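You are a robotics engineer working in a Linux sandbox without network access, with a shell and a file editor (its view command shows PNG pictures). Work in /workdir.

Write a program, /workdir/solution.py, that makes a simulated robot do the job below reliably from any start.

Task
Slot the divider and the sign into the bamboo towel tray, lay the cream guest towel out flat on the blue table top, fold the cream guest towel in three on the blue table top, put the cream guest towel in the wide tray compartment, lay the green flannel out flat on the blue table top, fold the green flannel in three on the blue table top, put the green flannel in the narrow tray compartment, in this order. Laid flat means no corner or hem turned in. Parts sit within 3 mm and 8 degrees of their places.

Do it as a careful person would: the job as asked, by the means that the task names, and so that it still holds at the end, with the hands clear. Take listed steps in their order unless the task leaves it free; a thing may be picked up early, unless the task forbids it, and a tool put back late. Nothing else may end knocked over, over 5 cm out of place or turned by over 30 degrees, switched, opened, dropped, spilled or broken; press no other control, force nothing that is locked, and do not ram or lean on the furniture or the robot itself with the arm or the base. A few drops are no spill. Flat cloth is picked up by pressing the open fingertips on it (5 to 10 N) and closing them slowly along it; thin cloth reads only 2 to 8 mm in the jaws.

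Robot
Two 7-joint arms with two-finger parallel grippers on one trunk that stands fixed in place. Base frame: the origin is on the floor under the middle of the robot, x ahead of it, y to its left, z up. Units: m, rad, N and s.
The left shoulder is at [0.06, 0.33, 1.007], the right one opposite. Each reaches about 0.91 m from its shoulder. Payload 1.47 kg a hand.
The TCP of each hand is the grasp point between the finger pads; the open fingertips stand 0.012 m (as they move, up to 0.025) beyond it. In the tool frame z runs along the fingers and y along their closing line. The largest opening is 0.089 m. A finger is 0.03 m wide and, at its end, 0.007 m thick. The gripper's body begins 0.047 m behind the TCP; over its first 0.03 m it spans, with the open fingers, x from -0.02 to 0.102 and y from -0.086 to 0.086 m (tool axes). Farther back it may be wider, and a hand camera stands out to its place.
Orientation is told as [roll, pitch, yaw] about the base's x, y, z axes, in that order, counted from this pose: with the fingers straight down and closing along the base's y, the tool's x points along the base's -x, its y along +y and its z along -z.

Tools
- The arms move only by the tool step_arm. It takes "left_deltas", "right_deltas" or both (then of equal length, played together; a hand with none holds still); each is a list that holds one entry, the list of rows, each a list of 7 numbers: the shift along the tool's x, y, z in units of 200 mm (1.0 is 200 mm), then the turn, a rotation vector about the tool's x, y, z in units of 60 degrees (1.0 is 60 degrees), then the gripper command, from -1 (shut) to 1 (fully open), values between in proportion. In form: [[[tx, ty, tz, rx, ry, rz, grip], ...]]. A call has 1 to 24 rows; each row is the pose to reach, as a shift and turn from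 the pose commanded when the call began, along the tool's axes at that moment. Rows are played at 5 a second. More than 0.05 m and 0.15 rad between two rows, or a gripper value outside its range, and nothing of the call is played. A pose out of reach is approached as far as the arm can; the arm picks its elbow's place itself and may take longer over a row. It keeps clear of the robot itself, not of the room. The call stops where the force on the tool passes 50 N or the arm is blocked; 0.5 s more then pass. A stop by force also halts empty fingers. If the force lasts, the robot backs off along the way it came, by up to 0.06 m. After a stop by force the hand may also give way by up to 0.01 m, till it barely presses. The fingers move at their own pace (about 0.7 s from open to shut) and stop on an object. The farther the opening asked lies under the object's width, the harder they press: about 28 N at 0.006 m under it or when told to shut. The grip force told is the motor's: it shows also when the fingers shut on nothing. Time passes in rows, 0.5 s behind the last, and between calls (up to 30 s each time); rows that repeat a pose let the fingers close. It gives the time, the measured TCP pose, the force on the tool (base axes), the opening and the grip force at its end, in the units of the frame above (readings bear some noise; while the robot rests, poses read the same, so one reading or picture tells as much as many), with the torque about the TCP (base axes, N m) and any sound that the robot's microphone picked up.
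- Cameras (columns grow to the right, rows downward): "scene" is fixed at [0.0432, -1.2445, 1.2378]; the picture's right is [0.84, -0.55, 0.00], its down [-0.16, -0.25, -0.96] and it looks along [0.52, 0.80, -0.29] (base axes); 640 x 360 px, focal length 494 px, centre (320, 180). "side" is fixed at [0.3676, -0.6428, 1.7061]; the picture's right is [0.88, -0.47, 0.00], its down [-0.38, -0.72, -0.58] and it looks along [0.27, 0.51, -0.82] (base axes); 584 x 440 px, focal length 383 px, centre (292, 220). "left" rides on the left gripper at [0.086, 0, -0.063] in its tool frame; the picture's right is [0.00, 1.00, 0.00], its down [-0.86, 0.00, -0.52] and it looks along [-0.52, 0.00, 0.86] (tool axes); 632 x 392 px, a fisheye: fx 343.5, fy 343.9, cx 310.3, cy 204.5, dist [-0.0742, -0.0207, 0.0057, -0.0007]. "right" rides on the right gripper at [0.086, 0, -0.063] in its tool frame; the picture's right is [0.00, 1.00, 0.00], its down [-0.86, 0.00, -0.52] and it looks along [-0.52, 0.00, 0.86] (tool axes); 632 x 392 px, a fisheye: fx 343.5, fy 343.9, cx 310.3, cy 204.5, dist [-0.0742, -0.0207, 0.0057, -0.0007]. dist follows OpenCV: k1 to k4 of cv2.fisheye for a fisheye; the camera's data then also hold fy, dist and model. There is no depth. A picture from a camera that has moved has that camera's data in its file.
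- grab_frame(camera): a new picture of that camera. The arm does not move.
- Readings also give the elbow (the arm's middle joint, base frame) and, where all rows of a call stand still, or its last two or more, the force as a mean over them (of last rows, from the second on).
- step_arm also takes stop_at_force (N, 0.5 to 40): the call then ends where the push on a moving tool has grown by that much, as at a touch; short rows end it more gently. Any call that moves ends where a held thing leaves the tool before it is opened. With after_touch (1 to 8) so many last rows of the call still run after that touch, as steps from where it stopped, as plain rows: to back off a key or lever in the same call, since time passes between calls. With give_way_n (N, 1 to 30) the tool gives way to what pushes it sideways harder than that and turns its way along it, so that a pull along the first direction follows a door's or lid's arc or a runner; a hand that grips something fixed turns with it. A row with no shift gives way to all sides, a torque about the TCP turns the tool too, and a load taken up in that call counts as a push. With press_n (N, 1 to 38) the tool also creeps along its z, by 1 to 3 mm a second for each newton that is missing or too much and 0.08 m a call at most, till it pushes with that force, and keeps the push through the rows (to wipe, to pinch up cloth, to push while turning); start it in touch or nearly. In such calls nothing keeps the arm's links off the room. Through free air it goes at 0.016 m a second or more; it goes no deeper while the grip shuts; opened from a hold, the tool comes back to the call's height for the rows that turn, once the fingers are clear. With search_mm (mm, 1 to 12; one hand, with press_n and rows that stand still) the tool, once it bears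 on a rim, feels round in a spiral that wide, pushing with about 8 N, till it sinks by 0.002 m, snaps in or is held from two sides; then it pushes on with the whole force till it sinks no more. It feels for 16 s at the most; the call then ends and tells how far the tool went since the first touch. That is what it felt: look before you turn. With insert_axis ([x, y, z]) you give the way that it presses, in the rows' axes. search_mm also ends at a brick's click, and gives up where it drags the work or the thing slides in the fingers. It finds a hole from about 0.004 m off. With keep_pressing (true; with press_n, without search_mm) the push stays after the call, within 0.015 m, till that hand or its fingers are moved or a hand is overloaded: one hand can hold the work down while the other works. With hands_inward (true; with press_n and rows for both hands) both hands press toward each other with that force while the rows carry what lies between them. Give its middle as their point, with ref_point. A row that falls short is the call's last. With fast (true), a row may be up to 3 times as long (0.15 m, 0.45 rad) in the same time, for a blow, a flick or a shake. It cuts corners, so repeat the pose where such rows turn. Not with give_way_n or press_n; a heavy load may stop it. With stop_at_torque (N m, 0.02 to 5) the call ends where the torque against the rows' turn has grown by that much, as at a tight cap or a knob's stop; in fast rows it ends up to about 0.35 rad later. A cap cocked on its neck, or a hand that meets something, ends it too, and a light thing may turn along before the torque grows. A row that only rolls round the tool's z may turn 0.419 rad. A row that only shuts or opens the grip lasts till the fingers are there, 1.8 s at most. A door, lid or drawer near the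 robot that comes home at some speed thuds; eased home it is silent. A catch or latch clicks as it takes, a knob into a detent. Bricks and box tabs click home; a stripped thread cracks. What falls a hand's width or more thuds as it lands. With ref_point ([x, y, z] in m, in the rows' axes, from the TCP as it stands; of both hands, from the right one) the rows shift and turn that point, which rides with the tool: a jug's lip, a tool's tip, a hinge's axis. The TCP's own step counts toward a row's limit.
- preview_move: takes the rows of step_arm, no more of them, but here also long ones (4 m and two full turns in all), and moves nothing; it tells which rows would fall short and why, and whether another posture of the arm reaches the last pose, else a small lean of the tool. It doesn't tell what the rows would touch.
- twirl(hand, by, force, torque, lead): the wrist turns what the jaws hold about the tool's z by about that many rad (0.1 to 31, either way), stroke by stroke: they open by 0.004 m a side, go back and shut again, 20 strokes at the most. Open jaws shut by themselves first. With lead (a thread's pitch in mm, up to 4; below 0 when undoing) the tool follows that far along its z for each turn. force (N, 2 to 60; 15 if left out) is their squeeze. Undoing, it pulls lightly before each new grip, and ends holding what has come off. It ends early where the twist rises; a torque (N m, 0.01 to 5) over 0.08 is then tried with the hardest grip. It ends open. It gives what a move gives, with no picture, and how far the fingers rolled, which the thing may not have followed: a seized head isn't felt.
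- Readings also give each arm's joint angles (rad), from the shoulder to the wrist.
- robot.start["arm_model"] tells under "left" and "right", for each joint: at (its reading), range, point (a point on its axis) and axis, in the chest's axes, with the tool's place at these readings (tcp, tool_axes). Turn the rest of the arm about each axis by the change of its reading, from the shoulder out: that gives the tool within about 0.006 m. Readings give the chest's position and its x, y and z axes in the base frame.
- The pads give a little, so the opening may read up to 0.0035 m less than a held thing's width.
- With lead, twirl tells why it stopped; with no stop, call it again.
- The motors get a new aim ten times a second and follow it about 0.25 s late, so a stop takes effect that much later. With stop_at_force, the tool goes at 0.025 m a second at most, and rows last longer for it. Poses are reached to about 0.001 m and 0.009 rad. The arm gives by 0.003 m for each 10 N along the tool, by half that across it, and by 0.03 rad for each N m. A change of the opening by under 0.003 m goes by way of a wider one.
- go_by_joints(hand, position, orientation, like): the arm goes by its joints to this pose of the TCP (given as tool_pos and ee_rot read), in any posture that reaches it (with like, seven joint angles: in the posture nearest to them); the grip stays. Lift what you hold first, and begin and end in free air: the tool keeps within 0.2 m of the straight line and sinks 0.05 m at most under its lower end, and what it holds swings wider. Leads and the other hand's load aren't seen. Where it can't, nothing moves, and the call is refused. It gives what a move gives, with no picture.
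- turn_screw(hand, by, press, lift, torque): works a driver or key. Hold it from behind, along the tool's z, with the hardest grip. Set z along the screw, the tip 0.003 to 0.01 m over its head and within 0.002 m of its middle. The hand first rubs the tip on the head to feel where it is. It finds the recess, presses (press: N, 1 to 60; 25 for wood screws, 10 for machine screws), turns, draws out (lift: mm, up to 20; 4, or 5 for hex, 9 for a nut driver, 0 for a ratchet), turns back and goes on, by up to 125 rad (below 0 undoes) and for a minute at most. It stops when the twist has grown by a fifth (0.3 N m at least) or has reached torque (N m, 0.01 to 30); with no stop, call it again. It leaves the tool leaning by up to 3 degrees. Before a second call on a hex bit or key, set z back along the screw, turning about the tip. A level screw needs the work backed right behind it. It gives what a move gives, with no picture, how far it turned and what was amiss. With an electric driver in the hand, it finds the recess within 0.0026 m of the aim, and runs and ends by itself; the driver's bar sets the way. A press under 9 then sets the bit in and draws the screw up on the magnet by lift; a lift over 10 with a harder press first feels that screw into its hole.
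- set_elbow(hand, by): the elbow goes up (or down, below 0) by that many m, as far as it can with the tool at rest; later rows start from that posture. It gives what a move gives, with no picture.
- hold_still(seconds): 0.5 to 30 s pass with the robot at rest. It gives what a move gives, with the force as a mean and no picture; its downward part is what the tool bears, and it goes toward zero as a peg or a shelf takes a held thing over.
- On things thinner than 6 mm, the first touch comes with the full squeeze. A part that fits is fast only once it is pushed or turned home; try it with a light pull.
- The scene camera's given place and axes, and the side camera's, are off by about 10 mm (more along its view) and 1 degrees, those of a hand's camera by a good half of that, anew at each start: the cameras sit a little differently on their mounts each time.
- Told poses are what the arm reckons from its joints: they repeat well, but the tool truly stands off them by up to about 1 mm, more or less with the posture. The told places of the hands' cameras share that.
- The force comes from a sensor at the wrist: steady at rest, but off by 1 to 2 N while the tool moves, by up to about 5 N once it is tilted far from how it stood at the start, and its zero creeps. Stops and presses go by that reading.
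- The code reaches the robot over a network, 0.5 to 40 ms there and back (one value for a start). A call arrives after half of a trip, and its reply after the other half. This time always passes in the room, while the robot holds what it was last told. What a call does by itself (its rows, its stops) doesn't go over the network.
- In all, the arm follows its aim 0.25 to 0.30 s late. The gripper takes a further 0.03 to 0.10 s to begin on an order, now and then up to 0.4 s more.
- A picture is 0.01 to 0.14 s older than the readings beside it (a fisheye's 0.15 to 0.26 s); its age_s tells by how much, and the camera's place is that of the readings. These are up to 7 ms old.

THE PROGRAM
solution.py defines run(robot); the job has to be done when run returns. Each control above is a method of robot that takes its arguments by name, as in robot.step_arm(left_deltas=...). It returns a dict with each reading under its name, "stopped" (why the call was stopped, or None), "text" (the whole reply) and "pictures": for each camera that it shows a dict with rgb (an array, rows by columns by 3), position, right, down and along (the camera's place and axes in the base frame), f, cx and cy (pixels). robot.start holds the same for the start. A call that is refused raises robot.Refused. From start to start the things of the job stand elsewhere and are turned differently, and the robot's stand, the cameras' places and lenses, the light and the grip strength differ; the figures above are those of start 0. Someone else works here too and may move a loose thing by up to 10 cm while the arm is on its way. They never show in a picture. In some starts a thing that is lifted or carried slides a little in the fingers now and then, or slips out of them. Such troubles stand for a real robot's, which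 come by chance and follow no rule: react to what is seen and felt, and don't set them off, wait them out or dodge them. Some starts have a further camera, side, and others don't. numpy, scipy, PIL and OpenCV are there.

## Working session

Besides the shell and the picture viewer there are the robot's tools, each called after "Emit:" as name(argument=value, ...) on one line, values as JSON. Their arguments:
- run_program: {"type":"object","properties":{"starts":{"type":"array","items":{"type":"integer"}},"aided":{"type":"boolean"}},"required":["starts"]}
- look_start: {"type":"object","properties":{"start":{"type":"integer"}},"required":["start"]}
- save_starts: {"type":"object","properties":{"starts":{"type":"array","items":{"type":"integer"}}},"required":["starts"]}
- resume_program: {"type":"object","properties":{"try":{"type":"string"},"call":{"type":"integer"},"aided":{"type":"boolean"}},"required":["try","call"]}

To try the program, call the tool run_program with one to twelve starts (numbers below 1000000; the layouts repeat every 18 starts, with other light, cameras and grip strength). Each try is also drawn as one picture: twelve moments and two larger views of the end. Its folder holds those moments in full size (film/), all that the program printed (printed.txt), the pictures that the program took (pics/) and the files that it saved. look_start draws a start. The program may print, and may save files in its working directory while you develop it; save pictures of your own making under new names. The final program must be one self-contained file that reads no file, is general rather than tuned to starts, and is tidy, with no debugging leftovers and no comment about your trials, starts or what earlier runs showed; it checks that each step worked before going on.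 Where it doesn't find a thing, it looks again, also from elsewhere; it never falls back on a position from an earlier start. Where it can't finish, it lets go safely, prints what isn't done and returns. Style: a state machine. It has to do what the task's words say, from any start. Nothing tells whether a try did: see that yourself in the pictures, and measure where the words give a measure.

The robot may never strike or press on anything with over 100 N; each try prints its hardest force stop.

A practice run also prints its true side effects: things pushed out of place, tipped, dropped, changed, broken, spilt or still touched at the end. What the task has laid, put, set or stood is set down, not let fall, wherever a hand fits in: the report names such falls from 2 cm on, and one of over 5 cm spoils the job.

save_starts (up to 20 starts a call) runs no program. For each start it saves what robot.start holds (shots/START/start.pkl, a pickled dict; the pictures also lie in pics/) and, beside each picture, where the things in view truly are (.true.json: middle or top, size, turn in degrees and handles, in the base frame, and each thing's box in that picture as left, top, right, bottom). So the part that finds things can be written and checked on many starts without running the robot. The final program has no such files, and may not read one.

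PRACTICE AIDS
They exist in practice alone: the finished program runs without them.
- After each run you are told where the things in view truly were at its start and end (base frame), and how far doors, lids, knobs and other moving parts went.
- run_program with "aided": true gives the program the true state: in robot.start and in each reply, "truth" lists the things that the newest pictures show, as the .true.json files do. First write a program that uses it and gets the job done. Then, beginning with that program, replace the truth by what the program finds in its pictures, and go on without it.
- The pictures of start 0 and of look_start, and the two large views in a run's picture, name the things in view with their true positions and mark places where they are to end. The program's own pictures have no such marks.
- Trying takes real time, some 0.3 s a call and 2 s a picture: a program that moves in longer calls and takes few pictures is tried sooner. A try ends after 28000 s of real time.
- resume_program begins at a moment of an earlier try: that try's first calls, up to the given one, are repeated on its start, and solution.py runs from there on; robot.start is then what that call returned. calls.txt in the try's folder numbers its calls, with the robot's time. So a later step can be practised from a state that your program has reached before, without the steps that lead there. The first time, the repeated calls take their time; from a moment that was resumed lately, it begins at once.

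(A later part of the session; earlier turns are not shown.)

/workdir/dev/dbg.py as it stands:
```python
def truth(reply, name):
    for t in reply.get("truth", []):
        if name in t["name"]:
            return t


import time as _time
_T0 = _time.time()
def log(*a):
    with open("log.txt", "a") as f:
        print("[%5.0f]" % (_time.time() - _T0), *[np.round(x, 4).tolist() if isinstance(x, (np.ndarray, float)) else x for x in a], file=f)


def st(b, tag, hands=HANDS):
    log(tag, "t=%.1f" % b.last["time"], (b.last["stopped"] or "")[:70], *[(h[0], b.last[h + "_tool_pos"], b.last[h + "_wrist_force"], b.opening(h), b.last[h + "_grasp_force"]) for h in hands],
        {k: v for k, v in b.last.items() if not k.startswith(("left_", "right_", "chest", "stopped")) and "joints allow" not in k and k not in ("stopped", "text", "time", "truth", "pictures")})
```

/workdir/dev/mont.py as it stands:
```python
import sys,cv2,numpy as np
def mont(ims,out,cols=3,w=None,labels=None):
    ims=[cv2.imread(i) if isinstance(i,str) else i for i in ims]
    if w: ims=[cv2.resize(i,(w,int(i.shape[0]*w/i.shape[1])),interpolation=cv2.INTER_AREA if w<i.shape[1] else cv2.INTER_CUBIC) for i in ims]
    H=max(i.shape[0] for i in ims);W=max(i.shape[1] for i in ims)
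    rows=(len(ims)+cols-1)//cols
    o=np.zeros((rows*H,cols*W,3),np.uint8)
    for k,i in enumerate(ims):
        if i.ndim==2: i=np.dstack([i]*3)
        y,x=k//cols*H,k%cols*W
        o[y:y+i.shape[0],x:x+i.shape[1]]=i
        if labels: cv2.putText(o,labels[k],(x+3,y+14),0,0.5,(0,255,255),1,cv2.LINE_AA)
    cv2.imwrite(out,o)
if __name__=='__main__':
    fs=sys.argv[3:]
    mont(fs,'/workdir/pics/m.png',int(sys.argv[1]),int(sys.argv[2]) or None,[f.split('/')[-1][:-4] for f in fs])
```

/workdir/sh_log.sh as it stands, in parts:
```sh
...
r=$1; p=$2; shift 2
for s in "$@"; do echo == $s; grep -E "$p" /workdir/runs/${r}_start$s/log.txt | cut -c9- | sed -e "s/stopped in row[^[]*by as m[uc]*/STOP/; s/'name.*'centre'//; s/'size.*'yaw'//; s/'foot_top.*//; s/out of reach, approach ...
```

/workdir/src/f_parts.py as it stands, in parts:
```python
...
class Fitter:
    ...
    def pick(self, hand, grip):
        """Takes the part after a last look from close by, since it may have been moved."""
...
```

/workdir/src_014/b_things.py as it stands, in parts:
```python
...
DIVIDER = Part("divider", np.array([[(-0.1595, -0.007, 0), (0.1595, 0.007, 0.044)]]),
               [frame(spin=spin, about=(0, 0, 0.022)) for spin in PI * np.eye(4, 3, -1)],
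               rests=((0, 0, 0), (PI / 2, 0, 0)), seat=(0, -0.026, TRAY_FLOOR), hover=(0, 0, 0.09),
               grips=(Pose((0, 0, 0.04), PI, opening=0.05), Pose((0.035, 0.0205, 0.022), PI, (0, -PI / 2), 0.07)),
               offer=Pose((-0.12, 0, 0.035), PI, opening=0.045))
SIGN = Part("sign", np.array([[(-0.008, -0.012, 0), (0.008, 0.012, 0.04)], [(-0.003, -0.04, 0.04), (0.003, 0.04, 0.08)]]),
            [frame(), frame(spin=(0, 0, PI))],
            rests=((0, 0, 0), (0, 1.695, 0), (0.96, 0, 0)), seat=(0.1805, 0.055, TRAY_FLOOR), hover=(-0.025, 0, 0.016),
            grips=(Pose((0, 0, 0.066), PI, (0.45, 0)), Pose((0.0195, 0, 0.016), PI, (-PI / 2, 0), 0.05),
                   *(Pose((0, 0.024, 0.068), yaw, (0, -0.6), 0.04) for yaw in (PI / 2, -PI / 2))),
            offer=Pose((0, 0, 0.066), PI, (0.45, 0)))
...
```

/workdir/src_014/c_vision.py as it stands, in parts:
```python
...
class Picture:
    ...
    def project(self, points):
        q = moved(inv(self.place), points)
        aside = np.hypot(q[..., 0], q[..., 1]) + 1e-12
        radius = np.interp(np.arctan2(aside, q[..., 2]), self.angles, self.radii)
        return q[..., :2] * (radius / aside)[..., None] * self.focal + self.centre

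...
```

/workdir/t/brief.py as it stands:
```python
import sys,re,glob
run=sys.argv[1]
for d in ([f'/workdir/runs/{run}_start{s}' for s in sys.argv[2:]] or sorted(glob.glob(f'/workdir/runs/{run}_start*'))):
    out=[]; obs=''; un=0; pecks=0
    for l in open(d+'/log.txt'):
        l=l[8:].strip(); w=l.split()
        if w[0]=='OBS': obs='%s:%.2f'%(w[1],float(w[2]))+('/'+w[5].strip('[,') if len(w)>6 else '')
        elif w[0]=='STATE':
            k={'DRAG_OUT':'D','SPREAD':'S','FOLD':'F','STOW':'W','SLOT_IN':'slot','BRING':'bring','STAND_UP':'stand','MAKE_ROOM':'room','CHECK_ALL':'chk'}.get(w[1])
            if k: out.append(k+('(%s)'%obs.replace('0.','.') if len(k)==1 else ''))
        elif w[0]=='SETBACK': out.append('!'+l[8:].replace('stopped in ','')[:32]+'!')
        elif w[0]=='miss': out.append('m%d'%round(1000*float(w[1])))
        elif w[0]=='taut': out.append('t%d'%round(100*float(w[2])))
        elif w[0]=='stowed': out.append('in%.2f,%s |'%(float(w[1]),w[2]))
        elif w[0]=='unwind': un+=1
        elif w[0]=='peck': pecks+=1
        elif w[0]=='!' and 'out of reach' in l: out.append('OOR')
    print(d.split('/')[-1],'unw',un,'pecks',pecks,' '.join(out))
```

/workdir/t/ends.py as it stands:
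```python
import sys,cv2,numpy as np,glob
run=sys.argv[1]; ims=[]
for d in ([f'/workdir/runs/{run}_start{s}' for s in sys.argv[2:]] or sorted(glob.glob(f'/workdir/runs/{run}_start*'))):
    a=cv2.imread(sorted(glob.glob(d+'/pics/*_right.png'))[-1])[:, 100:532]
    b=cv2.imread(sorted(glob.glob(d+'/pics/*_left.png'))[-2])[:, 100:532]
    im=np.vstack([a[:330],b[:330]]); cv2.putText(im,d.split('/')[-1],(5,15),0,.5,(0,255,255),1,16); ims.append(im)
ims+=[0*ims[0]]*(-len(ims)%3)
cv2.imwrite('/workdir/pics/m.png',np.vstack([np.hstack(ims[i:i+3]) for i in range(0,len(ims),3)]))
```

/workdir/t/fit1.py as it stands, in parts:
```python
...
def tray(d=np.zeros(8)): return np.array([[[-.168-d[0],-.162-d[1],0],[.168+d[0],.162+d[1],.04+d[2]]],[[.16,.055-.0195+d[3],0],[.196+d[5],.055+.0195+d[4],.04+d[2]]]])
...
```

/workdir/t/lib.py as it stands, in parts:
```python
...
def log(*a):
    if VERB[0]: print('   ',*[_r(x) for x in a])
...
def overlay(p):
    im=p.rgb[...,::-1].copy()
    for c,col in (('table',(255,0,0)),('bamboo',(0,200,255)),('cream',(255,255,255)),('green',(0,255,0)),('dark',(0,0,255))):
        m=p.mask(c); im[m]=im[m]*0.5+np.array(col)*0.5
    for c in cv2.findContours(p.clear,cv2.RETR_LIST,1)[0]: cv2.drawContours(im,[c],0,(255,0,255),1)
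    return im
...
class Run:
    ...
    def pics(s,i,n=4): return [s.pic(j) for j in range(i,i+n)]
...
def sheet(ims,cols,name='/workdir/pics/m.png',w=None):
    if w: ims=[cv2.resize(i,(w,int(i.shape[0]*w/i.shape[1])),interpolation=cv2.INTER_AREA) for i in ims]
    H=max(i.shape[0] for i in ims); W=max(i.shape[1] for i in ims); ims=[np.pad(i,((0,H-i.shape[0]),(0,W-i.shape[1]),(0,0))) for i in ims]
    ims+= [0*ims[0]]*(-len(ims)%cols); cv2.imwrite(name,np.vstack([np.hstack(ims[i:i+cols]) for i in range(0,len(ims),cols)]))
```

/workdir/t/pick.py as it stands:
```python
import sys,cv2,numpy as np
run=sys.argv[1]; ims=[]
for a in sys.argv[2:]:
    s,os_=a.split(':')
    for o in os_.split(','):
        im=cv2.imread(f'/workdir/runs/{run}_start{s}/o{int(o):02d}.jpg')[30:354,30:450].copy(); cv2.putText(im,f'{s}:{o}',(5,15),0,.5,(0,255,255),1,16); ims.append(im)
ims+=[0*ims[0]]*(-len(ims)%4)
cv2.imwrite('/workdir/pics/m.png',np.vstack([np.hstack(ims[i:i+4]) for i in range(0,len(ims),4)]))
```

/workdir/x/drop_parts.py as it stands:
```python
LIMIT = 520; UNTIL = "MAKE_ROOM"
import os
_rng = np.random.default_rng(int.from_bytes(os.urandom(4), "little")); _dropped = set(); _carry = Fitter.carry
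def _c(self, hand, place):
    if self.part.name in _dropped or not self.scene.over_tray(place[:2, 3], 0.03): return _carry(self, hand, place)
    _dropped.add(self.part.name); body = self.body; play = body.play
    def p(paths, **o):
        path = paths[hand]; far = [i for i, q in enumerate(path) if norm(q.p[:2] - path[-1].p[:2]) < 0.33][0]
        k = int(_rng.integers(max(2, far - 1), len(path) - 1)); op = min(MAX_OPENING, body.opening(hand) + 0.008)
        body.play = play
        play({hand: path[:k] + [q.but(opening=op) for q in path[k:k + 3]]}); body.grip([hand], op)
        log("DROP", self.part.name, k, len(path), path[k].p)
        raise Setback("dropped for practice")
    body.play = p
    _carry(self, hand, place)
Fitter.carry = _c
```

Emit:
run_program(starts=[36,37,38,39,40,42,43,44,47,51], aided=true)

```text
start 36: the program ran to its end; ended at 206 s after 164 calls; force stops 0; side effects: none; picture: runs/016_start36/film.png
truly, at the start (base frame, m): dark divider middle [0.717, -0.055, 0.762], turned 65.0 degrees; towel sign middle [0.7, 0.081, 0.78], turned -89.0 degrees; cream guest towel middle [0.789, 0.413, 0.764], its own corners [[0.762, 0.489, 0.743], [0.729, 0.391, 0.743], [0.803, 0.268, 0.743], [0.764, 0.491, 0.793]], 22% lying open; blue table top top [0.77, -0.05, 0.74], turned -90.0 degrees; wide tray compartment top [0.665, -0.358, 0.746], turned -90.0 degrees; green flannel middle [0.569, 0.388, 0.763], its own corners [[0.605, 0.372, 0.743], [0.556, 0.286, 0.749], [0.491, 0.319, 0.748], [0.657, 0.437, 0.755]], 30% lying open; narrow tray compartment top [0.665, -0.519, 0.746], turned -90.0 degrees; bamboo towel tray middle [0.679, -0.425, 0.76], turned -90.0 degrees
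truly, at the end (base frame, m): dark divider middle [0.665, -0.451, 0.768], turned 90.0 degrees; towel sign middle [0.846, -0.37, 0.786], turned -90.0 degrees; cream guest towel middle [0.789, 0.413, 0.764], its own corners [[0.762, 0.489, 0.743], [0.729, 0.391, 0.743], [0.803, 0.268, 0.743], [0.764, 0.491, 0.793]], 22% lying open; blue table top top [0.77, -0.05, 0.74], turned -90.0 degrees; wide tray compartment top [0.665, -0.358, 0.746], turned -90.0 degrees; green flannel middle [0.569, 0.388, 0.763], its own corners [[0.605, 0.372, 0.743], [0.556, 0.286, 0.749], [0.491, 0.319, 0.748], [0.657, 0.437, 0.755]], 30% lying open; narrow tray compartment top [0.665, -0.519, 0.746], turned -90.0 degrees; bamboo towel tray middle [0.679, -0.425, 0.76], turned -90.0 degrees; towel tray leaflet middle [1.002, -0.066, 0.873], turned -92.0 degrees
SLOT_IN: dropped for practice
SLOT_IN: dropped for practice
STAND_UP: stopped in row 14 (right hand): the held thing left the tool; the commanded pose is now the measured one
Not done: the cream guest towel is not in its place in the tray, the green flannel is not in its place in the tray

start 37: the program ran to its end; ended at 185 s after 134 calls; force stops 0; side effects: none; picture: runs/016_start37/film.png
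truly, at the start (base frame, m): dark divider middle [0.572, -0.202, 0.762], turned -54.0 degrees; towel sign middle [0.768, -0.022, 0.78], turned -113.0 degrees; cream guest towel middle [0.665, 0.152, 0.763], its own corners [[0.668, 0.233, 0.743], [0.597, 0.155, 0.743], [0.61, 0.015, 0.743], [0.667, 0.235, 0.78]], 23% lying open; blue table top top [0.67, -0.25, 0.74], turned -90.0 degrees; wide tray compartment top [0.565, -0.558, 0.746], turned -90.0 degrees; green flannel middle [0.447, 0.072, 0.761], its own corners [[0.494, 0.057, 0.744], [0.455, -0.028, 0.743], [0.385, -0.011, 0.747], [0.519, 0.12, 0.745]], 30% lying open; narrow tray compartment top [0.565, -0.719, 0.746], turned -90.0 degrees
truly, at the end (base frame, m): dark divider middle [0.559, -0.652, 0.768], turned -90.0 degrees; towel sign middle [0.741, -0.571, 0.786], turned -91.0 degrees; cream guest towel middle [0.665, 0.152, 0.763], its own corners [[0.668, 0.233, 0.743], [0.597, 0.155, 0.743], [0.61, 0.015, 0.743], [0.667, 0.235, 0.78]], 23% lying open; blue table top top [0.67, -0.25, 0.74], turned -90.0 degrees; wide tray compartment top [0.56, -0.559, 0.746], turned -90.0 degrees; green flannel middle [0.447, 0.072, 0.761], its own corners [[0.494, 0.057, 0.744], [0.455, -0.028, 0.743], [0.385, -0.011, 0.747], [0.519, 0.12, 0.745]], 30% lying open; narrow tray compartment top [0.559, -0.72, 0.746], turned -90.0 degrees; bamboo towel tray middle [0.573, -0.626, 0.76], turned -90.0 degrees; towel tray leaflet middle [0.909, -0.25, 0.873], turned -90.0 degrees
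SLOT_IN: dropped for practice
SLOT_IN: dropped for practice
Not done: the cream guest towel is not in its place in the tray, the green flannel is not in its place in the tray

start 38: the program ran to its end; ended at 277 s after 200 calls; force stops 0; side effects: none; picture: runs/016_start38/film.png
truly, at the start (base frame, m): dark divider middle [0.622, -0.264, 0.762], turned -95.0 degrees; towel sign middle [0.704, -0.109, 0.78], turned -114.0 degrees; cream guest towel middle [0.738, 0.156, 0.765], its own corners [[0.75, 0.234, 0.744], [0.672, 0.166, 0.743], [0.679, 0.034, 0.743], [0.744, 0.229, 0.791]], 22% lying open; blue table top top [0.72, -0.3, 0.74], turned -90.0 degrees; wide tray compartment top [0.615, -0.608, 0.746], turned -90.0 degrees; green flannel middle [0.527, 0.107, 0.761], its own corners [[0.569, 0.084, 0.743], [0.513, 0.008, 0.748], [0.443, 0.038, 0.747], [0.613, 0.141, 0.748]], 30% lying open; narrow tray compartment top [0.615, -0.769, 0.746], turned -90.0 degrees
truly, at the end (base frame, m): dark divider middle [0.608, -0.701, 0.768], turned -90.0 degrees; towel sign middle [0.79, -0.621, 0.786], turned -90.0 degrees; cream guest towel middle [0.738, 0.156, 0.765], its own corners [[0.75, 0.234, 0.744], [0.672, 0.166, 0.743], [0.679, 0.034, 0.743], [0.744, 0.229, 0.791]], 22% lying open; blue table top top [0.72, -0.3, 0.74], turned -90.0 degrees; wide tray compartment top [0.609, -0.608, 0.746], turned -90.0 degrees; green flannel middle [0.527, 0.107, 0.761], its own corners [[0.569, 0.084, 0.743], [0.513, 0.008, 0.748], [0.443, 0.038, 0.747], [0.613, 0.141, 0.748]], 30% lying open; narrow tray compartment top [0.608, -0.769, 0.746], turned -90.0 degrees; bamboo towel tray middle [0.623, -0.676, 0.76], turned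 -90.0 degrees; towel tray leaflet middle [0.959, -0.3, 0.873], turned -90.0 degrees
SLOT_IN: dropped for practice
SLOT_IN: stopped in row 8 (right hand): the held thing left the tool; the commanded pose is now the measured one
SLOT_IN: dropped for practice
SLOT_IN: stopped in row 13 (right hand): the held thing left the tool; the commanded pose is now the measured one
Not done: the cream guest towel is not in its place in the tray, the green flannel is not in its place in the tray

start 39: the program ran to its end; ended at 527 s after 542 calls; force stops 0; side effects: none; picture: runs/016_start39/film.png
truly, at the start (base frame, m): dark divider middle [0.661, 0.114, 0.762], turned -123.0 degrees; towel sign middle [0.711, 0.328, 0.78], turned -129.0 degrees; cream guest towel middle [0.676, 0.612, 0.765], its own corners [[0.664, 0.687, 0.743], [0.606, 0.601, 0.743], [0.663, 0.467, 0.743], [0.655, 0.691, 0.793]], 23% lying open; blue table top top [0.67, 0.15, 0.74], turned -90.0 degrees; wide tray compartment top [0.565, -0.158, 0.746], turned -90.0 degrees; green flannel middle [0.455, 0.505, 0.762], its own corners [[0.492, 0.482, 0.744], [0.429, 0.413, 0.745], [0.365, 0.444, 0.746], [0.548, 0.532, 0.755]], 30% lying open; narrow tray compartment top [0.565, -0.319, 0.746], turned -90.0 degrees; bamboo towel tray middle [0.579, -0.225, 0.76], turned -90.0 degrees
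truly, at the end (base frame, m): dark divider middle [0.593, -0.095, 0.786], turned 92.0 degrees; towel sign middle [0.622, -0.019, 0.772], turned -79.0 degrees; cream guest towel middle [0.676, 0.612, 0.765], its own corners [[0.664, 0.687, 0.743], [0.606, 0.601, 0.743], [0.663, 0.467, 0.743], [0.655, 0.691, 0.793]], 23% lying open; blue table top top [0.67, 0.15, 0.74], turned -90.0 degrees; wide tray compartment top [0.565, -0.158, 0.746], turned -90.0 degrees; green flannel middle [0.455, 0.505, 0.762], its own corners [[0.492, 0.482, 0.744], [0.429, 0.413, 0.745], [0.365, 0.444, 0.746], [0.548, 0.532, 0.755]], 30% lying open; narrow tray compartment top [0.565, -0.319, 0.746], turned -90.0 degrees; bamboo towel tray middle [0.579, -0.225, 0.76], turned -90.0 degrees
SLOT_IN: dropped for practice
SLOT_IN: the divider is no longer where it was
SLOT_IN: the divider is no longer where it was
SLOT_IN: the divider is no longer where it was
SLOT_IN: the divider is no longer where it was
SLOT_IN: dropped for practice
INSPECT_PART: the sign is not in sight
INSPECT_PART: the sign is not in sight
INSPECT_PART: the sign is not in sight
STAND_UP: the sign is no longer where it was
INSPECT_PART: the sign is not in sight
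STAND_UP: the sign is no longer where it was
INSPECT_PART: the sign is not in sight
INSPECT_PART: the sign is not in sight
INSPECT_PART: the sign is not in sight
INSPECT_PART: the sign is not in sight
Not done: the sign is not in its place in the tray, the cream guest towel is not in its place in the tray, the green flannel is not in its place in the tray

start 40: the program ran to its end; ended at 242 s after 188 calls; force stops 0; side effects: none; picture: runs/016_start40/film.png
truly, at the start (base frame, m): dark divider middle [0.664, 0.041, 0.762], turned -34.0 degrees; towel sign middle [0.774, 0.266, 0.78], turned -98.0 degrees; cream guest towel middle [0.758, 0.444, 0.764], its own corners [[0.755, 0.529, 0.743], [0.694, 0.444, 0.743], [0.72, 0.303, 0.743], [0.751, 0.519, 0.801]], 23% lying open; blue table top top [0.72, 0.0, 0.74], turned -90.0 degrees; wide tray compartment top [0.615, -0.308, 0.746], turned -90.0 degrees; green flannel middle [0.528, 0.38, 0.762], its own corners [[0.571, 0.373, 0.744], [0.543, 0.286, 0.744], [0.474, 0.288, 0.747], [0.6, 0.448, 0.751]], 28% lying open; narrow tray compartment top [0.615, -0.469, 0.746], turned -90.0 degrees; bamboo towel tray middle [0.629, -0.375, 0.76], turned -90.0 degrees
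truly, at the end (base frame, m): dark divider middle [0.61, -0.401, 0.768], turned -90.0 degrees; towel sign middle [0.792, -0.32, 0.786], turned 90.0 degrees; cream guest towel middle [0.758, 0.444, 0.764], its own corners [[0.755, 0.529, 0.743], [0.694, 0.444, 0.743], [0.72, 0.303, 0.743], [0.751, 0.519, 0.801]], 23% lying open; blue table top top [0.72, 0.0, 0.74], turned -90.0 degrees; wide tray compartment top [0.611, -0.307, 0.746], turned -90.0 degrees; green flannel middle [0.528, 0.38, 0.762], its own corners [[0.571, 0.373, 0.744], [0.543, 0.286, 0.744], [0.474, 0.288, 0.747], [0.6, 0.448, 0.751]], 28% lying open; narrow tray compartment top [0.61, -0.468, 0.746], turned -90.0 degrees; bamboo towel tray middle [0.624, -0.375, 0.76], turned -90.0 degrees; towel tray leaflet middle [0.948, 0.093, 0.873], turned -88.0 degrees
SLOT_IN: dropped for practice
SLOT_IN: stopped in row 7 (right hand): the held thing left the tool; the commanded pose is now the measured one
SLOT_IN: dropped for practice
Not done: the cream guest towel is not in its place in the tray, the green flannel is not in its place in the tray

start 42: the program ran to its end; ended at 318 s after 224 calls; force stops 0; side effects: none; picture: runs/016_start42/film.png
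truly, at the start (base frame, m): dark divider middle [0.493, -0.42, 0.762], turned -51.0 degrees; towel sign middle [0.571, -0.18, 0.78], turned -72.0 degrees; cream guest towel middle [0.571, 0.1, 0.763], its own corners [[0.569, 0.171, 0.743], [0.505, 0.091, 0.743], [0.546, -0.045, 0.743], [0.555, 0.177, 0.788]], 23% lying open; blue table top top [0.57, -0.35, 0.74], turned -90.0 degrees; wide tray compartment top [0.465, -0.658, 0.746], turned -90.0 degrees; green flannel middle [0.384, -0.011, 0.761], its own corners [[0.426, -0.021, 0.744], [0.391, -0.107, 0.744], [0.322, -0.093, 0.747], [0.463, 0.048, 0.752]], 29% lying open; narrow tray compartment top [0.465, -0.819, 0.746], turned -90.0 degrees; bamboo towel tray middle [0.479, -0.725, 0.76], turned -90.0 degrees
truly, at the end (base frame, m): dark divider middle [0.459, -0.752, 0.768], turned -90.0 degrees; towel sign middle [0.64, -0.671, 0.786], turned 90.0 degrees; cream guest towel middle [0.571, 0.1, 0.763], its own corners [[0.569, 0.171, 0.743], [0.505, 0.091, 0.743], [0.546, -0.045, 0.743], [0.555, 0.177, 0.788]], 23% lying open; blue table top top [0.57, -0.35, 0.74], turned -90.0 degrees; wide tray compartment top [0.459, -0.659, 0.746], turned -90.0 degrees; green flannel middle [0.384, -0.011, 0.761], its own corners [[0.426, -0.021, 0.744], [0.391, -0.107, 0.744], [0.322, -0.093, 0.747], [0.463, 0.048, 0.752]], 29% lying open; narrow tray compartment top [0.459, -0.82, 0.746], turned -90.0 degrees; towel tray leaflet middle [0.79, -0.423, 0.873], turned -88.0 degrees
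SLOT_IN: dropped for practice
STAND_UP: the divider is not properly in the jaws
SLOT_IN: dropped for practice
Not done: the cream guest towel is not in its place in the tray, the green flannel is not in its place in the tray

start 43: the program ran to its end; ended at 456 s after 384 calls; force stops 1, the hardest at 55 N; side effects: none; picture: runs/016_start43/film.png
truly, at the start (base frame, m): dark divider middle [0.531, -0.156, 0.762], turned 56.0 degrees; towel sign middle [0.55, 0.047, 0.78], turned -78.0 degrees; cream guest towel middle [0.591, 0.301, 0.764], its own corners [[0.583, 0.375, 0.743], [0.522, 0.29, 0.743], [0.571, 0.156, 0.743], [0.57, 0.379, 0.794]], 23% lying open; blue table top top [0.57, -0.15, 0.74], turned -90.0 degrees; wide tray compartment top [0.465, -0.458, 0.746], turned -90.0 degrees; green flannel middle [0.364, 0.265, 0.761], its own corners [[0.408, 0.265, 0.744], [0.39, 0.174, 0.743], [0.323, 0.17, 0.747], [0.426, 0.34, 0.751]], 29% lying open; narrow tray compartment top [0.465, -0.619, 0.746], turned -90.0 degrees; bamboo towel tray middle [0.479, -0.525, 0.76], turned -90.0 degrees
truly, at the end (base frame, m): dark divider middle [0.483, -0.592, 0.768], turned -99.0 degrees; towel sign middle [0.592, -0.471, 0.754], turned -49.0 degrees; cream guest towel middle [0.591, 0.301, 0.764], its own corners [[0.583, 0.375, 0.743], [0.522, 0.29, 0.743], [0.571, 0.156, 0.743], [0.57, 0.379, 0.794]], 23% lying open; blue table top top [0.57, -0.15, 0.74], turned -90.0 degrees; wide tray compartment top [0.499, -0.501, 0.746], turned -100.0 degrees; green flannel middle [0.364, 0.265, 0.761], its own corners [[0.408, 0.265, 0.744], [0.39, 0.174, 0.743], [0.323, 0.17, 0.747], [0.426, 0.34, 0.751]], 29% lying open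; narrow tray compartment top [0.472, -0.66, 0.746], turned -100.0 degrees; bamboo towel tray middle [0.502, -0.57, 0.76], turned -100.0 degrees; towel tray leaflet middle [0.81, -0.131, 0.873], turned -89.0 degrees
SLOT_IN: dropped for practice
SLOT_IN: dropped for practice
STAND_UP: stopped in row 12 (right hand): the force on the tool passed its limit at 55 N (the readings are from after the stop); the commanded pose is now the measured one
STAND_UP: the fingers met something on their way to the sign
STAND_UP: the sign is no longer where it was
STAND_UP: the fingers met something on their way to the sign
STAND_UP: the sign is no longer where it was
STAND_UP: the sign is no longer where it was
STAND_UP: the fingers met something on their way to the sign
STAND_UP: the fingers met something on their way to the sign
STAND_UP: the fingers met something on their way to the sign
STAND_UP: the fingers met something on their way to the sign
STAND_UP: the sign is no longer where it was
STAND_UP: the fingers met something on their way to the sign
STAND_UP: the sign is no longer where it was
Not done: the sign is not in its place in the tray, the cream guest towel is not in its place in the tray, the green flannel is not in its place in the tray

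start 44: the program ran to its end; ended at 288 s after 191 calls; force stops 0; side effects: none; picture: runs/016_start44/film.png
truly, at the start (base frame, m): dark divider middle [0.734, -0.227, 0.762], turned 144.0 degrees; towel sign middle [0.8, 0.011, 0.78], turned -72.0 degrees; cream guest towel middle [0.755, 0.244, 0.763], its own corners [[0.761, 0.328, 0.743], [0.688, 0.252, 0.743], [0.706, 0.107, 0.743], [0.764, 0.324, 0.788]], 23% lying open; blue table top top [0.72, -0.2, 0.74], turned -90.0 degrees; wide tray compartment top [0.615, -0.508, 0.746], turned -90.0 degrees; green flannel middle [0.526, 0.2, 0.762], its own corners [[0.565, 0.203, 0.743], [0.561, 0.104, 0.75], [0.495, 0.1, 0.748], [0.568, 0.295, 0.751]], 32% lying open; narrow tray compartment top [0.615, -0.669, 0.746], turned -90.0 degrees
truly, at the end (base frame, m): dark divider middle [0.612, -0.601, 0.768], turned 90.0 degrees; towel sign middle [0.793, -0.521, 0.786], turned -90.0 degrees; cream guest towel middle [0.755, 0.244, 0.763], its own corners [[0.761, 0.328, 0.743], [0.688, 0.252, 0.743], [0.706, 0.107, 0.743], [0.764, 0.324, 0.788]], 23% lying open; blue table top top [0.72, -0.2, 0.74], turned -90.0 degrees; wide tray compartment top [0.612, -0.508, 0.746], turned -90.0 degrees; green flannel middle [0.526, 0.2, 0.762], its own corners [[0.565, 0.203, 0.743], [0.561, 0.104, 0.75], [0.495, 0.1, 0.748], [0.568, 0.295, 0.751]], 32% lying open; narrow tray compartment top [0.612, -0.669, 0.746], turned -90.0 degrees; bamboo towel tray middle [0.626, -0.575, 0.76], turned -90.0 degrees; towel tray leaflet middle [0.956, -0.303, 0.873], turned -88.0 degrees
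SLOT_IN: dropped for practice
SLOT_IN: the divider did not go into its seat
SLOT_IN: dropped for practice
Not done: the cream guest towel is not in its place in the tray, the green flannel is not in its place in the tray

start 47: the program ran to its end; ended at 325 s after 232 calls; force stops 0; side effects: none; picture: runs/016_start47/film.png
truly, at the start (base frame, m): dark divider middle [0.552, -0.02, 0.762], turned 20.0 degrees; towel sign middle [0.574, 0.202, 0.78], turned -59.0 degrees; cream guest towel middle [0.614, 0.402, 0.763], its own corners [[0.618, 0.483, 0.743], [0.547, 0.405, 0.743], [0.56, 0.265, 0.743], [0.617, 0.485, 0.78]], 23% lying open; blue table top top [0.62, 0.0, 0.74], turned -90.0 degrees; wide tray compartment top [0.515, -0.308, 0.746], turned -90.0 degrees; green flannel middle [0.407, 0.434, 0.763], its own corners [[0.45, 0.443, 0.746], [0.446, 0.347, 0.746], [0.384, 0.33, 0.746], [0.452, 0.518, 0.752]], 30% lying open; narrow tray compartment top [0.515, -0.469, 0.746], turned -90.0 degrees
truly, at the end (base frame, m): dark divider middle [0.513, -0.4, 0.768], turned -90.0 degrees; towel sign middle [0.695, -0.321, 0.786], turned 89.0 degrees; cream guest towel middle [0.614, 0.402, 0.763], its own corners [[0.618, 0.483, 0.743], [0.547, 0.405, 0.743], [0.56, 0.265, 0.743], [0.617, 0.485, 0.78]], 23% lying open; blue table top top [0.62, 0.0, 0.74], turned -90.0 degrees; wide tray compartment top [0.514, -0.307, 0.746], turned -90.0 degrees; green flannel middle [0.407, 0.434, 0.763], its own corners [[0.45, 0.443, 0.746], [0.446, 0.347, 0.746], [0.384, 0.33, 0.746], [0.452, 0.518, 0.752]], 30% lying open; narrow tray compartment top [0.513, -0.468, 0.746], turned -90.0 degrees; towel tray leaflet middle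 [0.829, 0.05, 0.873], turned -98.0 degrees; bamboo towel tray middle [0.528, -0.375, 0.76], turned -90.0 degrees
SLOT_IN: dropped for practice
SLOT_IN: dropped for practice
STAND_UP: stopped in row 19 (left hand): the held thing left the tool; the commanded pose is now the measured one
STAND_UP: stopped in row 7 (right hand): the held thing left the tool; the commanded pose is now the measured one
Not done: the cream guest towel is not in its place in the tray, the green flannel is not in its place in the tray

start 51: the program ran to its end; ended at 224 s after 162 calls; force stops 0; side effects: none; picture: runs/016_start51/film.png
truly, at the start (base frame, m): dark divider middle [0.62, -0.193, 0.762], turned -160.0 degrees; towel sign middle [0.519, -0.09, 0.78], turned -92.0 degrees; cream guest towel middle [0.576, 0.246, 0.764], its own corners [[0.579, 0.322, 0.743], [0.507, 0.244, 0.743], [0.537, 0.104, 0.743], [0.569, 0.327, 0.794]], 23% lying open; blue table top top [0.57, -0.2, 0.74], turned -90.0 degrees; wide tray compartment top [0.465, -0.508, 0.746], turned -90.0 degrees; green flannel middle [0.383, 0.206, 0.763], its own corners [[0.425, 0.2, 0.745], [0.397, 0.111, 0.745], [0.331, 0.116, 0.747], [0.454, 0.271, 0.751]], 29% lying open; narrow tray compartment top [0.465, -0.669, 0.746], turned -90.0 degrees
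truly, at the end (base frame, m): dark divider middle [0.459, -0.601, 0.768], turned 90.0 degrees; towel sign middle [0.64, -0.521, 0.786], turned -90.0 degrees; cream guest towel middle [0.576, 0.246, 0.764], its own corners [[0.579, 0.322, 0.743], [0.507, 0.244, 0.743], [0.537, 0.104, 0.743], [0.569, 0.327, 0.794]], 23% lying open; blue table top top [0.57, -0.2, 0.74], turned -90.0 degrees; wide tray compartment top [0.459, -0.508, 0.746], turned -90.0 degrees; green flannel middle [0.383, 0.206, 0.763], its own corners [[0.425, 0.2, 0.745], [0.397, 0.111, 0.745], [0.331, 0.116, 0.747], [0.454, 0.271, 0.751]], 29% lying open; narrow tray compartment top [0.458, -0.669, 0.746], turned -90.0 degrees; bamboo towel tray middle [0.473, -0.576, 0.76], turned -90.0 degrees; towel tray leaflet middle [0.803, -0.211, 0.873], turned -93.0 degrees
SLOT_IN: dropped for practice
SLOT_IN: dropped for practice
Not done: the cream guest towel is not in its place in the tray, the green flannel is not in its place in the tray
```

```bash
cd /workdir
grep -E 'DROP|truth|part |seat |hover|SETB|STATE' runs/016_start39/log.txt | grep -v 'RECOVER' | cut -c9- | sed "s/{'name.*'centre'//; s/'size.*'yaw'//; s/'foot_top.*//; s/, /,/g; s/\b0\././g" | cut -c1-130 | sed -n '6,42p'; echo; grep -h 'seat ' runs/01[456]*/log.txt | grep -v SETB | cut -c9- | awk '{printf "%s:%.2f ", $2,$3}' | tr ' ' '\n' | sort -t: -k2 -n | awk 'NR<=32 || NR%8==0' | tr '\n' ' '
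```

```text
hover right 511 .7769 [.001,.0016,-.0005] .0164 -.5738 [.1288,.0949]
DROP divider 28 35 [.5862,-.1293,.875]
SETBACK dropped for practice
STATE INSPECT_PART divider t=54.5
truth : [.593,-.095,.786],: 92.0,'tilt': 7,
seat 65 .0
part divider [.5773,-.0947] 2463 .413 .768 [.5927,-.0949,.7876] [-.1193,-.0019,.9929] .0235
STATE SLOT_IN divider t=62.5
hover right 776 .4878 [-.0027,.0017,.0005] .0015 -3.1182 [.1196,.0019]
SETBACK the divider is no longer where it was
STATE INSPECT_PART divider t=70.8
truth : [.593,-.095,.786],: 92.0,'tilt': 7,
seat 159 .3003
part divider [.58,-.1] 2367 .3903 .7946 [.5915,-.096,.7886] [-.1212,.0104,.9926] .0206
STATE SLOT_IN divider t=75.0
hover right 766 .507 [-.0011,.0027,.0003] .003 -3.1218 [.1215,-.0104]
SETBACK the divider is no longer where it was
STATE INSPECT_PART divider t=84.0
truth : [.593,-.095,.786],: 92.0,'tilt': 7,
seat 99 .2381
part divider [.5773,-.0958] 2415 .4153 .8087 [.5912,-.096,.7885] [-.1231,.0071,.9924] .0207
STATE SLOT_IN divider t=87.3
hover right 767 .4901 [-.0021,.0025,.0004] .0027 -3.1215 [.1234,-.0071]
SETBACK the divider is no longer where it was
STATE INSPECT_PART divider t=97.4
truth : [.593,-.095,.786],: 92.0,'tilt': 7,
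seat 110 .4067
part divider [.575,-.0958] 2522 .3701 .7181 [.5768,-.0961,.7861] [-.1218,.0063,.9925] .0207
STATE SLOT_IN divider t=101.6
hover right 773 .4791 [-.0004,.0033,.0003] .0071 -3.1214 [.1221,-.0064]
SETBACK the divider is no longer where it was
STATE INSPECT_PART divider t=109.7
truth : [.593,-.095,.786],: 92.0,'tilt': 7,
seat 91 .5075
STATE INSPECT_PART sign t=113.1
truth : [.711,.328,.78],: -129.0,'tilt': 0,
part sign [.711,.3233] 744 .8002 .8718 [.7113,.3257,.78] [.0,.0,1.0] 2.5006

0:0.00 0:0.00 0:0.00 0:0.00 0:0.00 0:0.00 0:0.00 0:0.00 0:0.00 35:0.00 35:0.00 37:0.00 37:0.00 39:0.00 39:0.00 39:0.00 39:0.00 41:0.00 42:0.00 42:0.00 42:0.00 43:0.00 45:0.00 50:0.00 52:0.00 65:0.00 73:0.00 1998:0.01 746:0.02 262:0.05 308:0.05 277:0.06 321:0.08 1679:0.15 91:0.51 539:0.67 481:0.74 1068:0.78 449:0.80 506:0.81 557:0.83 193:0.88 207:0.91 2091:0.94 2092:0.97 
```

```bash
cd /workdir && for s in 36 37 38 39 40 42 43 44 47 51; do echo "== $s"; grep -E 'DROP|left the tool|truth' runs/016_start$s/log.txt | grep -v SETB | grep -A1 -E 'DROP|left the' | grep -v '^--' | cut -c9- | sed "s/{'name.*'centre'//; s/'size.*'yaw'//; s/'foot_top.*//; s/, /,/g; s/\b0\././g; s/stopped in.*the comm//" | cut -c1-60 | paste - -; done; sed -n '/DROP sign/,$p' runs/016_start43/log.txt | grep -E 'part |hover|^.{8}!|  q|SETB' | head -9 | cut -c9-230
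```

```text
== 36
DROP divider 17 20 [.6646,-.4516,.91]	truth : [.665,-.451,.768],: 90.0,'tilt': 0,
DROP sign 10 18 [.7766,-.206,.875]	truth : [.715,-.183,.748],: -85.0,'tilt': 97,
! t=107.9  ['r',[.5855,-.0632,.9261],[-.2,-.5,-.1],.0] ['l',	truth : [.585,-.047,.748],: -112.0,'tilt': 97,
== 37
DROP divider 19 23 [.5641,-.6517,.875]	truth : [.561,-.625,.785],: -89.0,'tilt': 6,
DROP sign 14 24 [.729,-.3179,.875]	truth : [.728,-.309,.78],: -91.0,'tilt': 0,
== 38
DROP divider 12 18 [.6148,-.6133,.875]	truth : [.614,-.638,.785],: -90.0,'tilt': 6,
! t=75.0 a ['r',[.6163,-.6896,.8754],[-.4,-1.3,-1.2],.0] 	truth : [.611,-.636,.785],: -90.0,'tilt': 6,
DROP sign 13 23 [.7347,-.3642,.875]	truth : [.73,-.274,.772],: -89.0,'tilt': 54,
! t=222.6  ['r',[.6817,-.3625,.8777],[1.8,-1.2,3.0],.0] 	truth : [.622,-.188,.78],: -90.0,'tilt': 0,
== 39
DROP divider 28 35 [.5862,-.1293,.875]	truth : [.593,-.095,.786],: 92.0,'tilt': 7,
DROP sign 7 14 [.646,-.0758,.875]	truth : [.622,-.019,.772],: -79.0,'tilt': 54,
== 40
DROP divider 14 25 [.6511,-.0903,.875]	truth : [.652,-.053,.762],: -90.0,'tilt': 0,
! t=69.9 a ['r',[.6491,-.053,.874],[-2.5,1.8,-.7],.0] 	truth : [.652,-.053,.762],: -90.0,'tilt': 0,
DROP sign 11 16 [.7425,-.2857,.875]	truth : [.725,-.301,.778],: -90.0,'tilt': 54,
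== 42
DROP divider 10 21 [.4885,-.4603,.875]	truth : [.495,-.387,.747],: 3.0,'tilt': 90,
DROP sign 9 21 [.5816,-.3119,.875]	truth : [.579,-.326,.772],: -89.0,'tilt': 54,
== 43
DROP divider 19 21 [.4632,-.5515,.91]	truth : [.465,-.58,.768],: -89.0,'tilt': 180,
DROP sign 15 21 [.6042,-.3858,.875]	truth : [.552,-.418,.754],: -40.0,'tilt': 97,
== 44
DROP divider 20 24 [.6146,-.6028,.875]	truth : [.62,-.567,.785],: 92.0,'tilt': 6,
DROP sign 18 22 [.7672,-.5203,.875]	truth : [.691,-.508,.754],: -53.0,'tilt': 97,
== 47
DROP divider 23 30 [.5185,-.2755,.875]	truth : [.518,-.278,.785],: -91.0,'tilt': 6,
DROP sign 22 24 [.6703,-.3238,.862]	truth : [.654,-.307,.772],: -90.0,'tilt': 60,
! t=189.7 a ['l',[.51,.0344,.9365],[1.1,.0,.4],.0] {'heard':	truth : [.462,-.091,.748],: -71.0,'tilt': 97,
! t=219.9 a ['r',[.5106,-.0815,.9324],[-.3,-.3,.0],.0] ['l',	truth : [.438,-.127,.748],: -75.0,'tilt': 97,
== 51
DROP divider 25 33 [.4867,-.4388,.875]	truth : [.492,-.417,.802],: 91.0,'tilt': 0,
DROP sign 8 17 [.5675,-.3059,.875]	truth : [.558,-.223,.772],: -89.0,'tilt': 54,
SETBACK dropped for practice
part sign [0.5637, -0.4062] 497 0.3982 0.5421 [0.5499, -0.4168, 0.7523] [-0.7252, -0.618, -0.3035] -0.9127
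! t=141.7 stopped in row 12 (right hand): the force on the tool passed its limit ['r', [0.4825, -0.4737, 0.8473], [-1.3, -1.7, -2.2], 0.0396] ['l', [0.4165, 0.3293, 1.0547], [0.4, 1.6, -0.3], 0.0888] {'stops so far': '1, t
  q [[-2.217, 1.333, 1.274, 2.594, -0.454, 0.243, 1.346], [-1.663, 1.047, 2.241, 2.147, -0.756, 1.712, 0.744]] [[[0.4668, -0.4746, 0.7861], -5.5141, [1.0509, 0.7411]], [[0.4, 0.35, 1.04], 3.1416, [0.0, 0.0]]]
SETBACK stopped in row 12 (right hand): the force on the tool passed its limit at 55 N (the readings are from after the stop); the commanded pose is now the measured one
part sign [0.5588, -0.4063] 435 0.4491 0.608 [0.5456, -0.4169, 0.7604] [-0.7317, -0.6791, 0.0589] 2.4186
hover right 383 0.6192 [-0.0012, -0.0016, 0.001] 0.0014 -2.4096 [-0.401, 0.3538]
SETBACK the fingers met something on their way to the sign
part sign [0.5675, -0.4075] 532 0.3487 0.5431 [0.5612, -0.4265, 0.7503] [-0.394, -0.7704, -0.5012] 1.0304
```

```bash
cd /workdir && cat > t/cases.py <<'E'
import sys; sys.path.insert(0,'/workdir/t')
from lib import *
import ast
def cases(runs):
    """(run, index of first of four pictures, part, truth) for each look at a part"""
    for run in runs:
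      for d in sorted(glob.glob(f'/workdir/runs/{run}*')):
        r=Run(d.split('/')[-1]); n=0
        for l in open(d+'/log.txt'):
            l=l[8:]
            if l.startswith('drift'): n+=1
            elif l.startswith('truth {'):
                t=ast.literal_eval(l[6:]); yield r,n-4,(SIGN if 'sign' in t['name'] else DIVIDER),t
def crop(p,im,c,half=60,k=2.5):
    u,v=p.project(np.array(c)).astype(int); im=np.pad(im,((300,300),(300,300),(0,0)))
    return cv2.resize(im[v+300-half:v+300+half,u+300-half:u+300+half],None,fx=k,fy=k,interpolation=cv2.INTER_CUBIC)
if __name__=='__main__':
    ims=[]
    for name,k in (('016_start43',0),('016_start44',0)):
        r,i,part,t=[c for c in cases([name]) if c[2] is SIGN and c[3]['tilt']>10][k]
        P=r.pics(i)
        ims+=[crop(p,p.rgb[...,::-1],t['centre']) for p in P]+[crop(p,overlay(p),t['centre']) for p in P]
    sheet(ims,4)
E
python3 t/cases.py && echo ok
```

```text
ok
```

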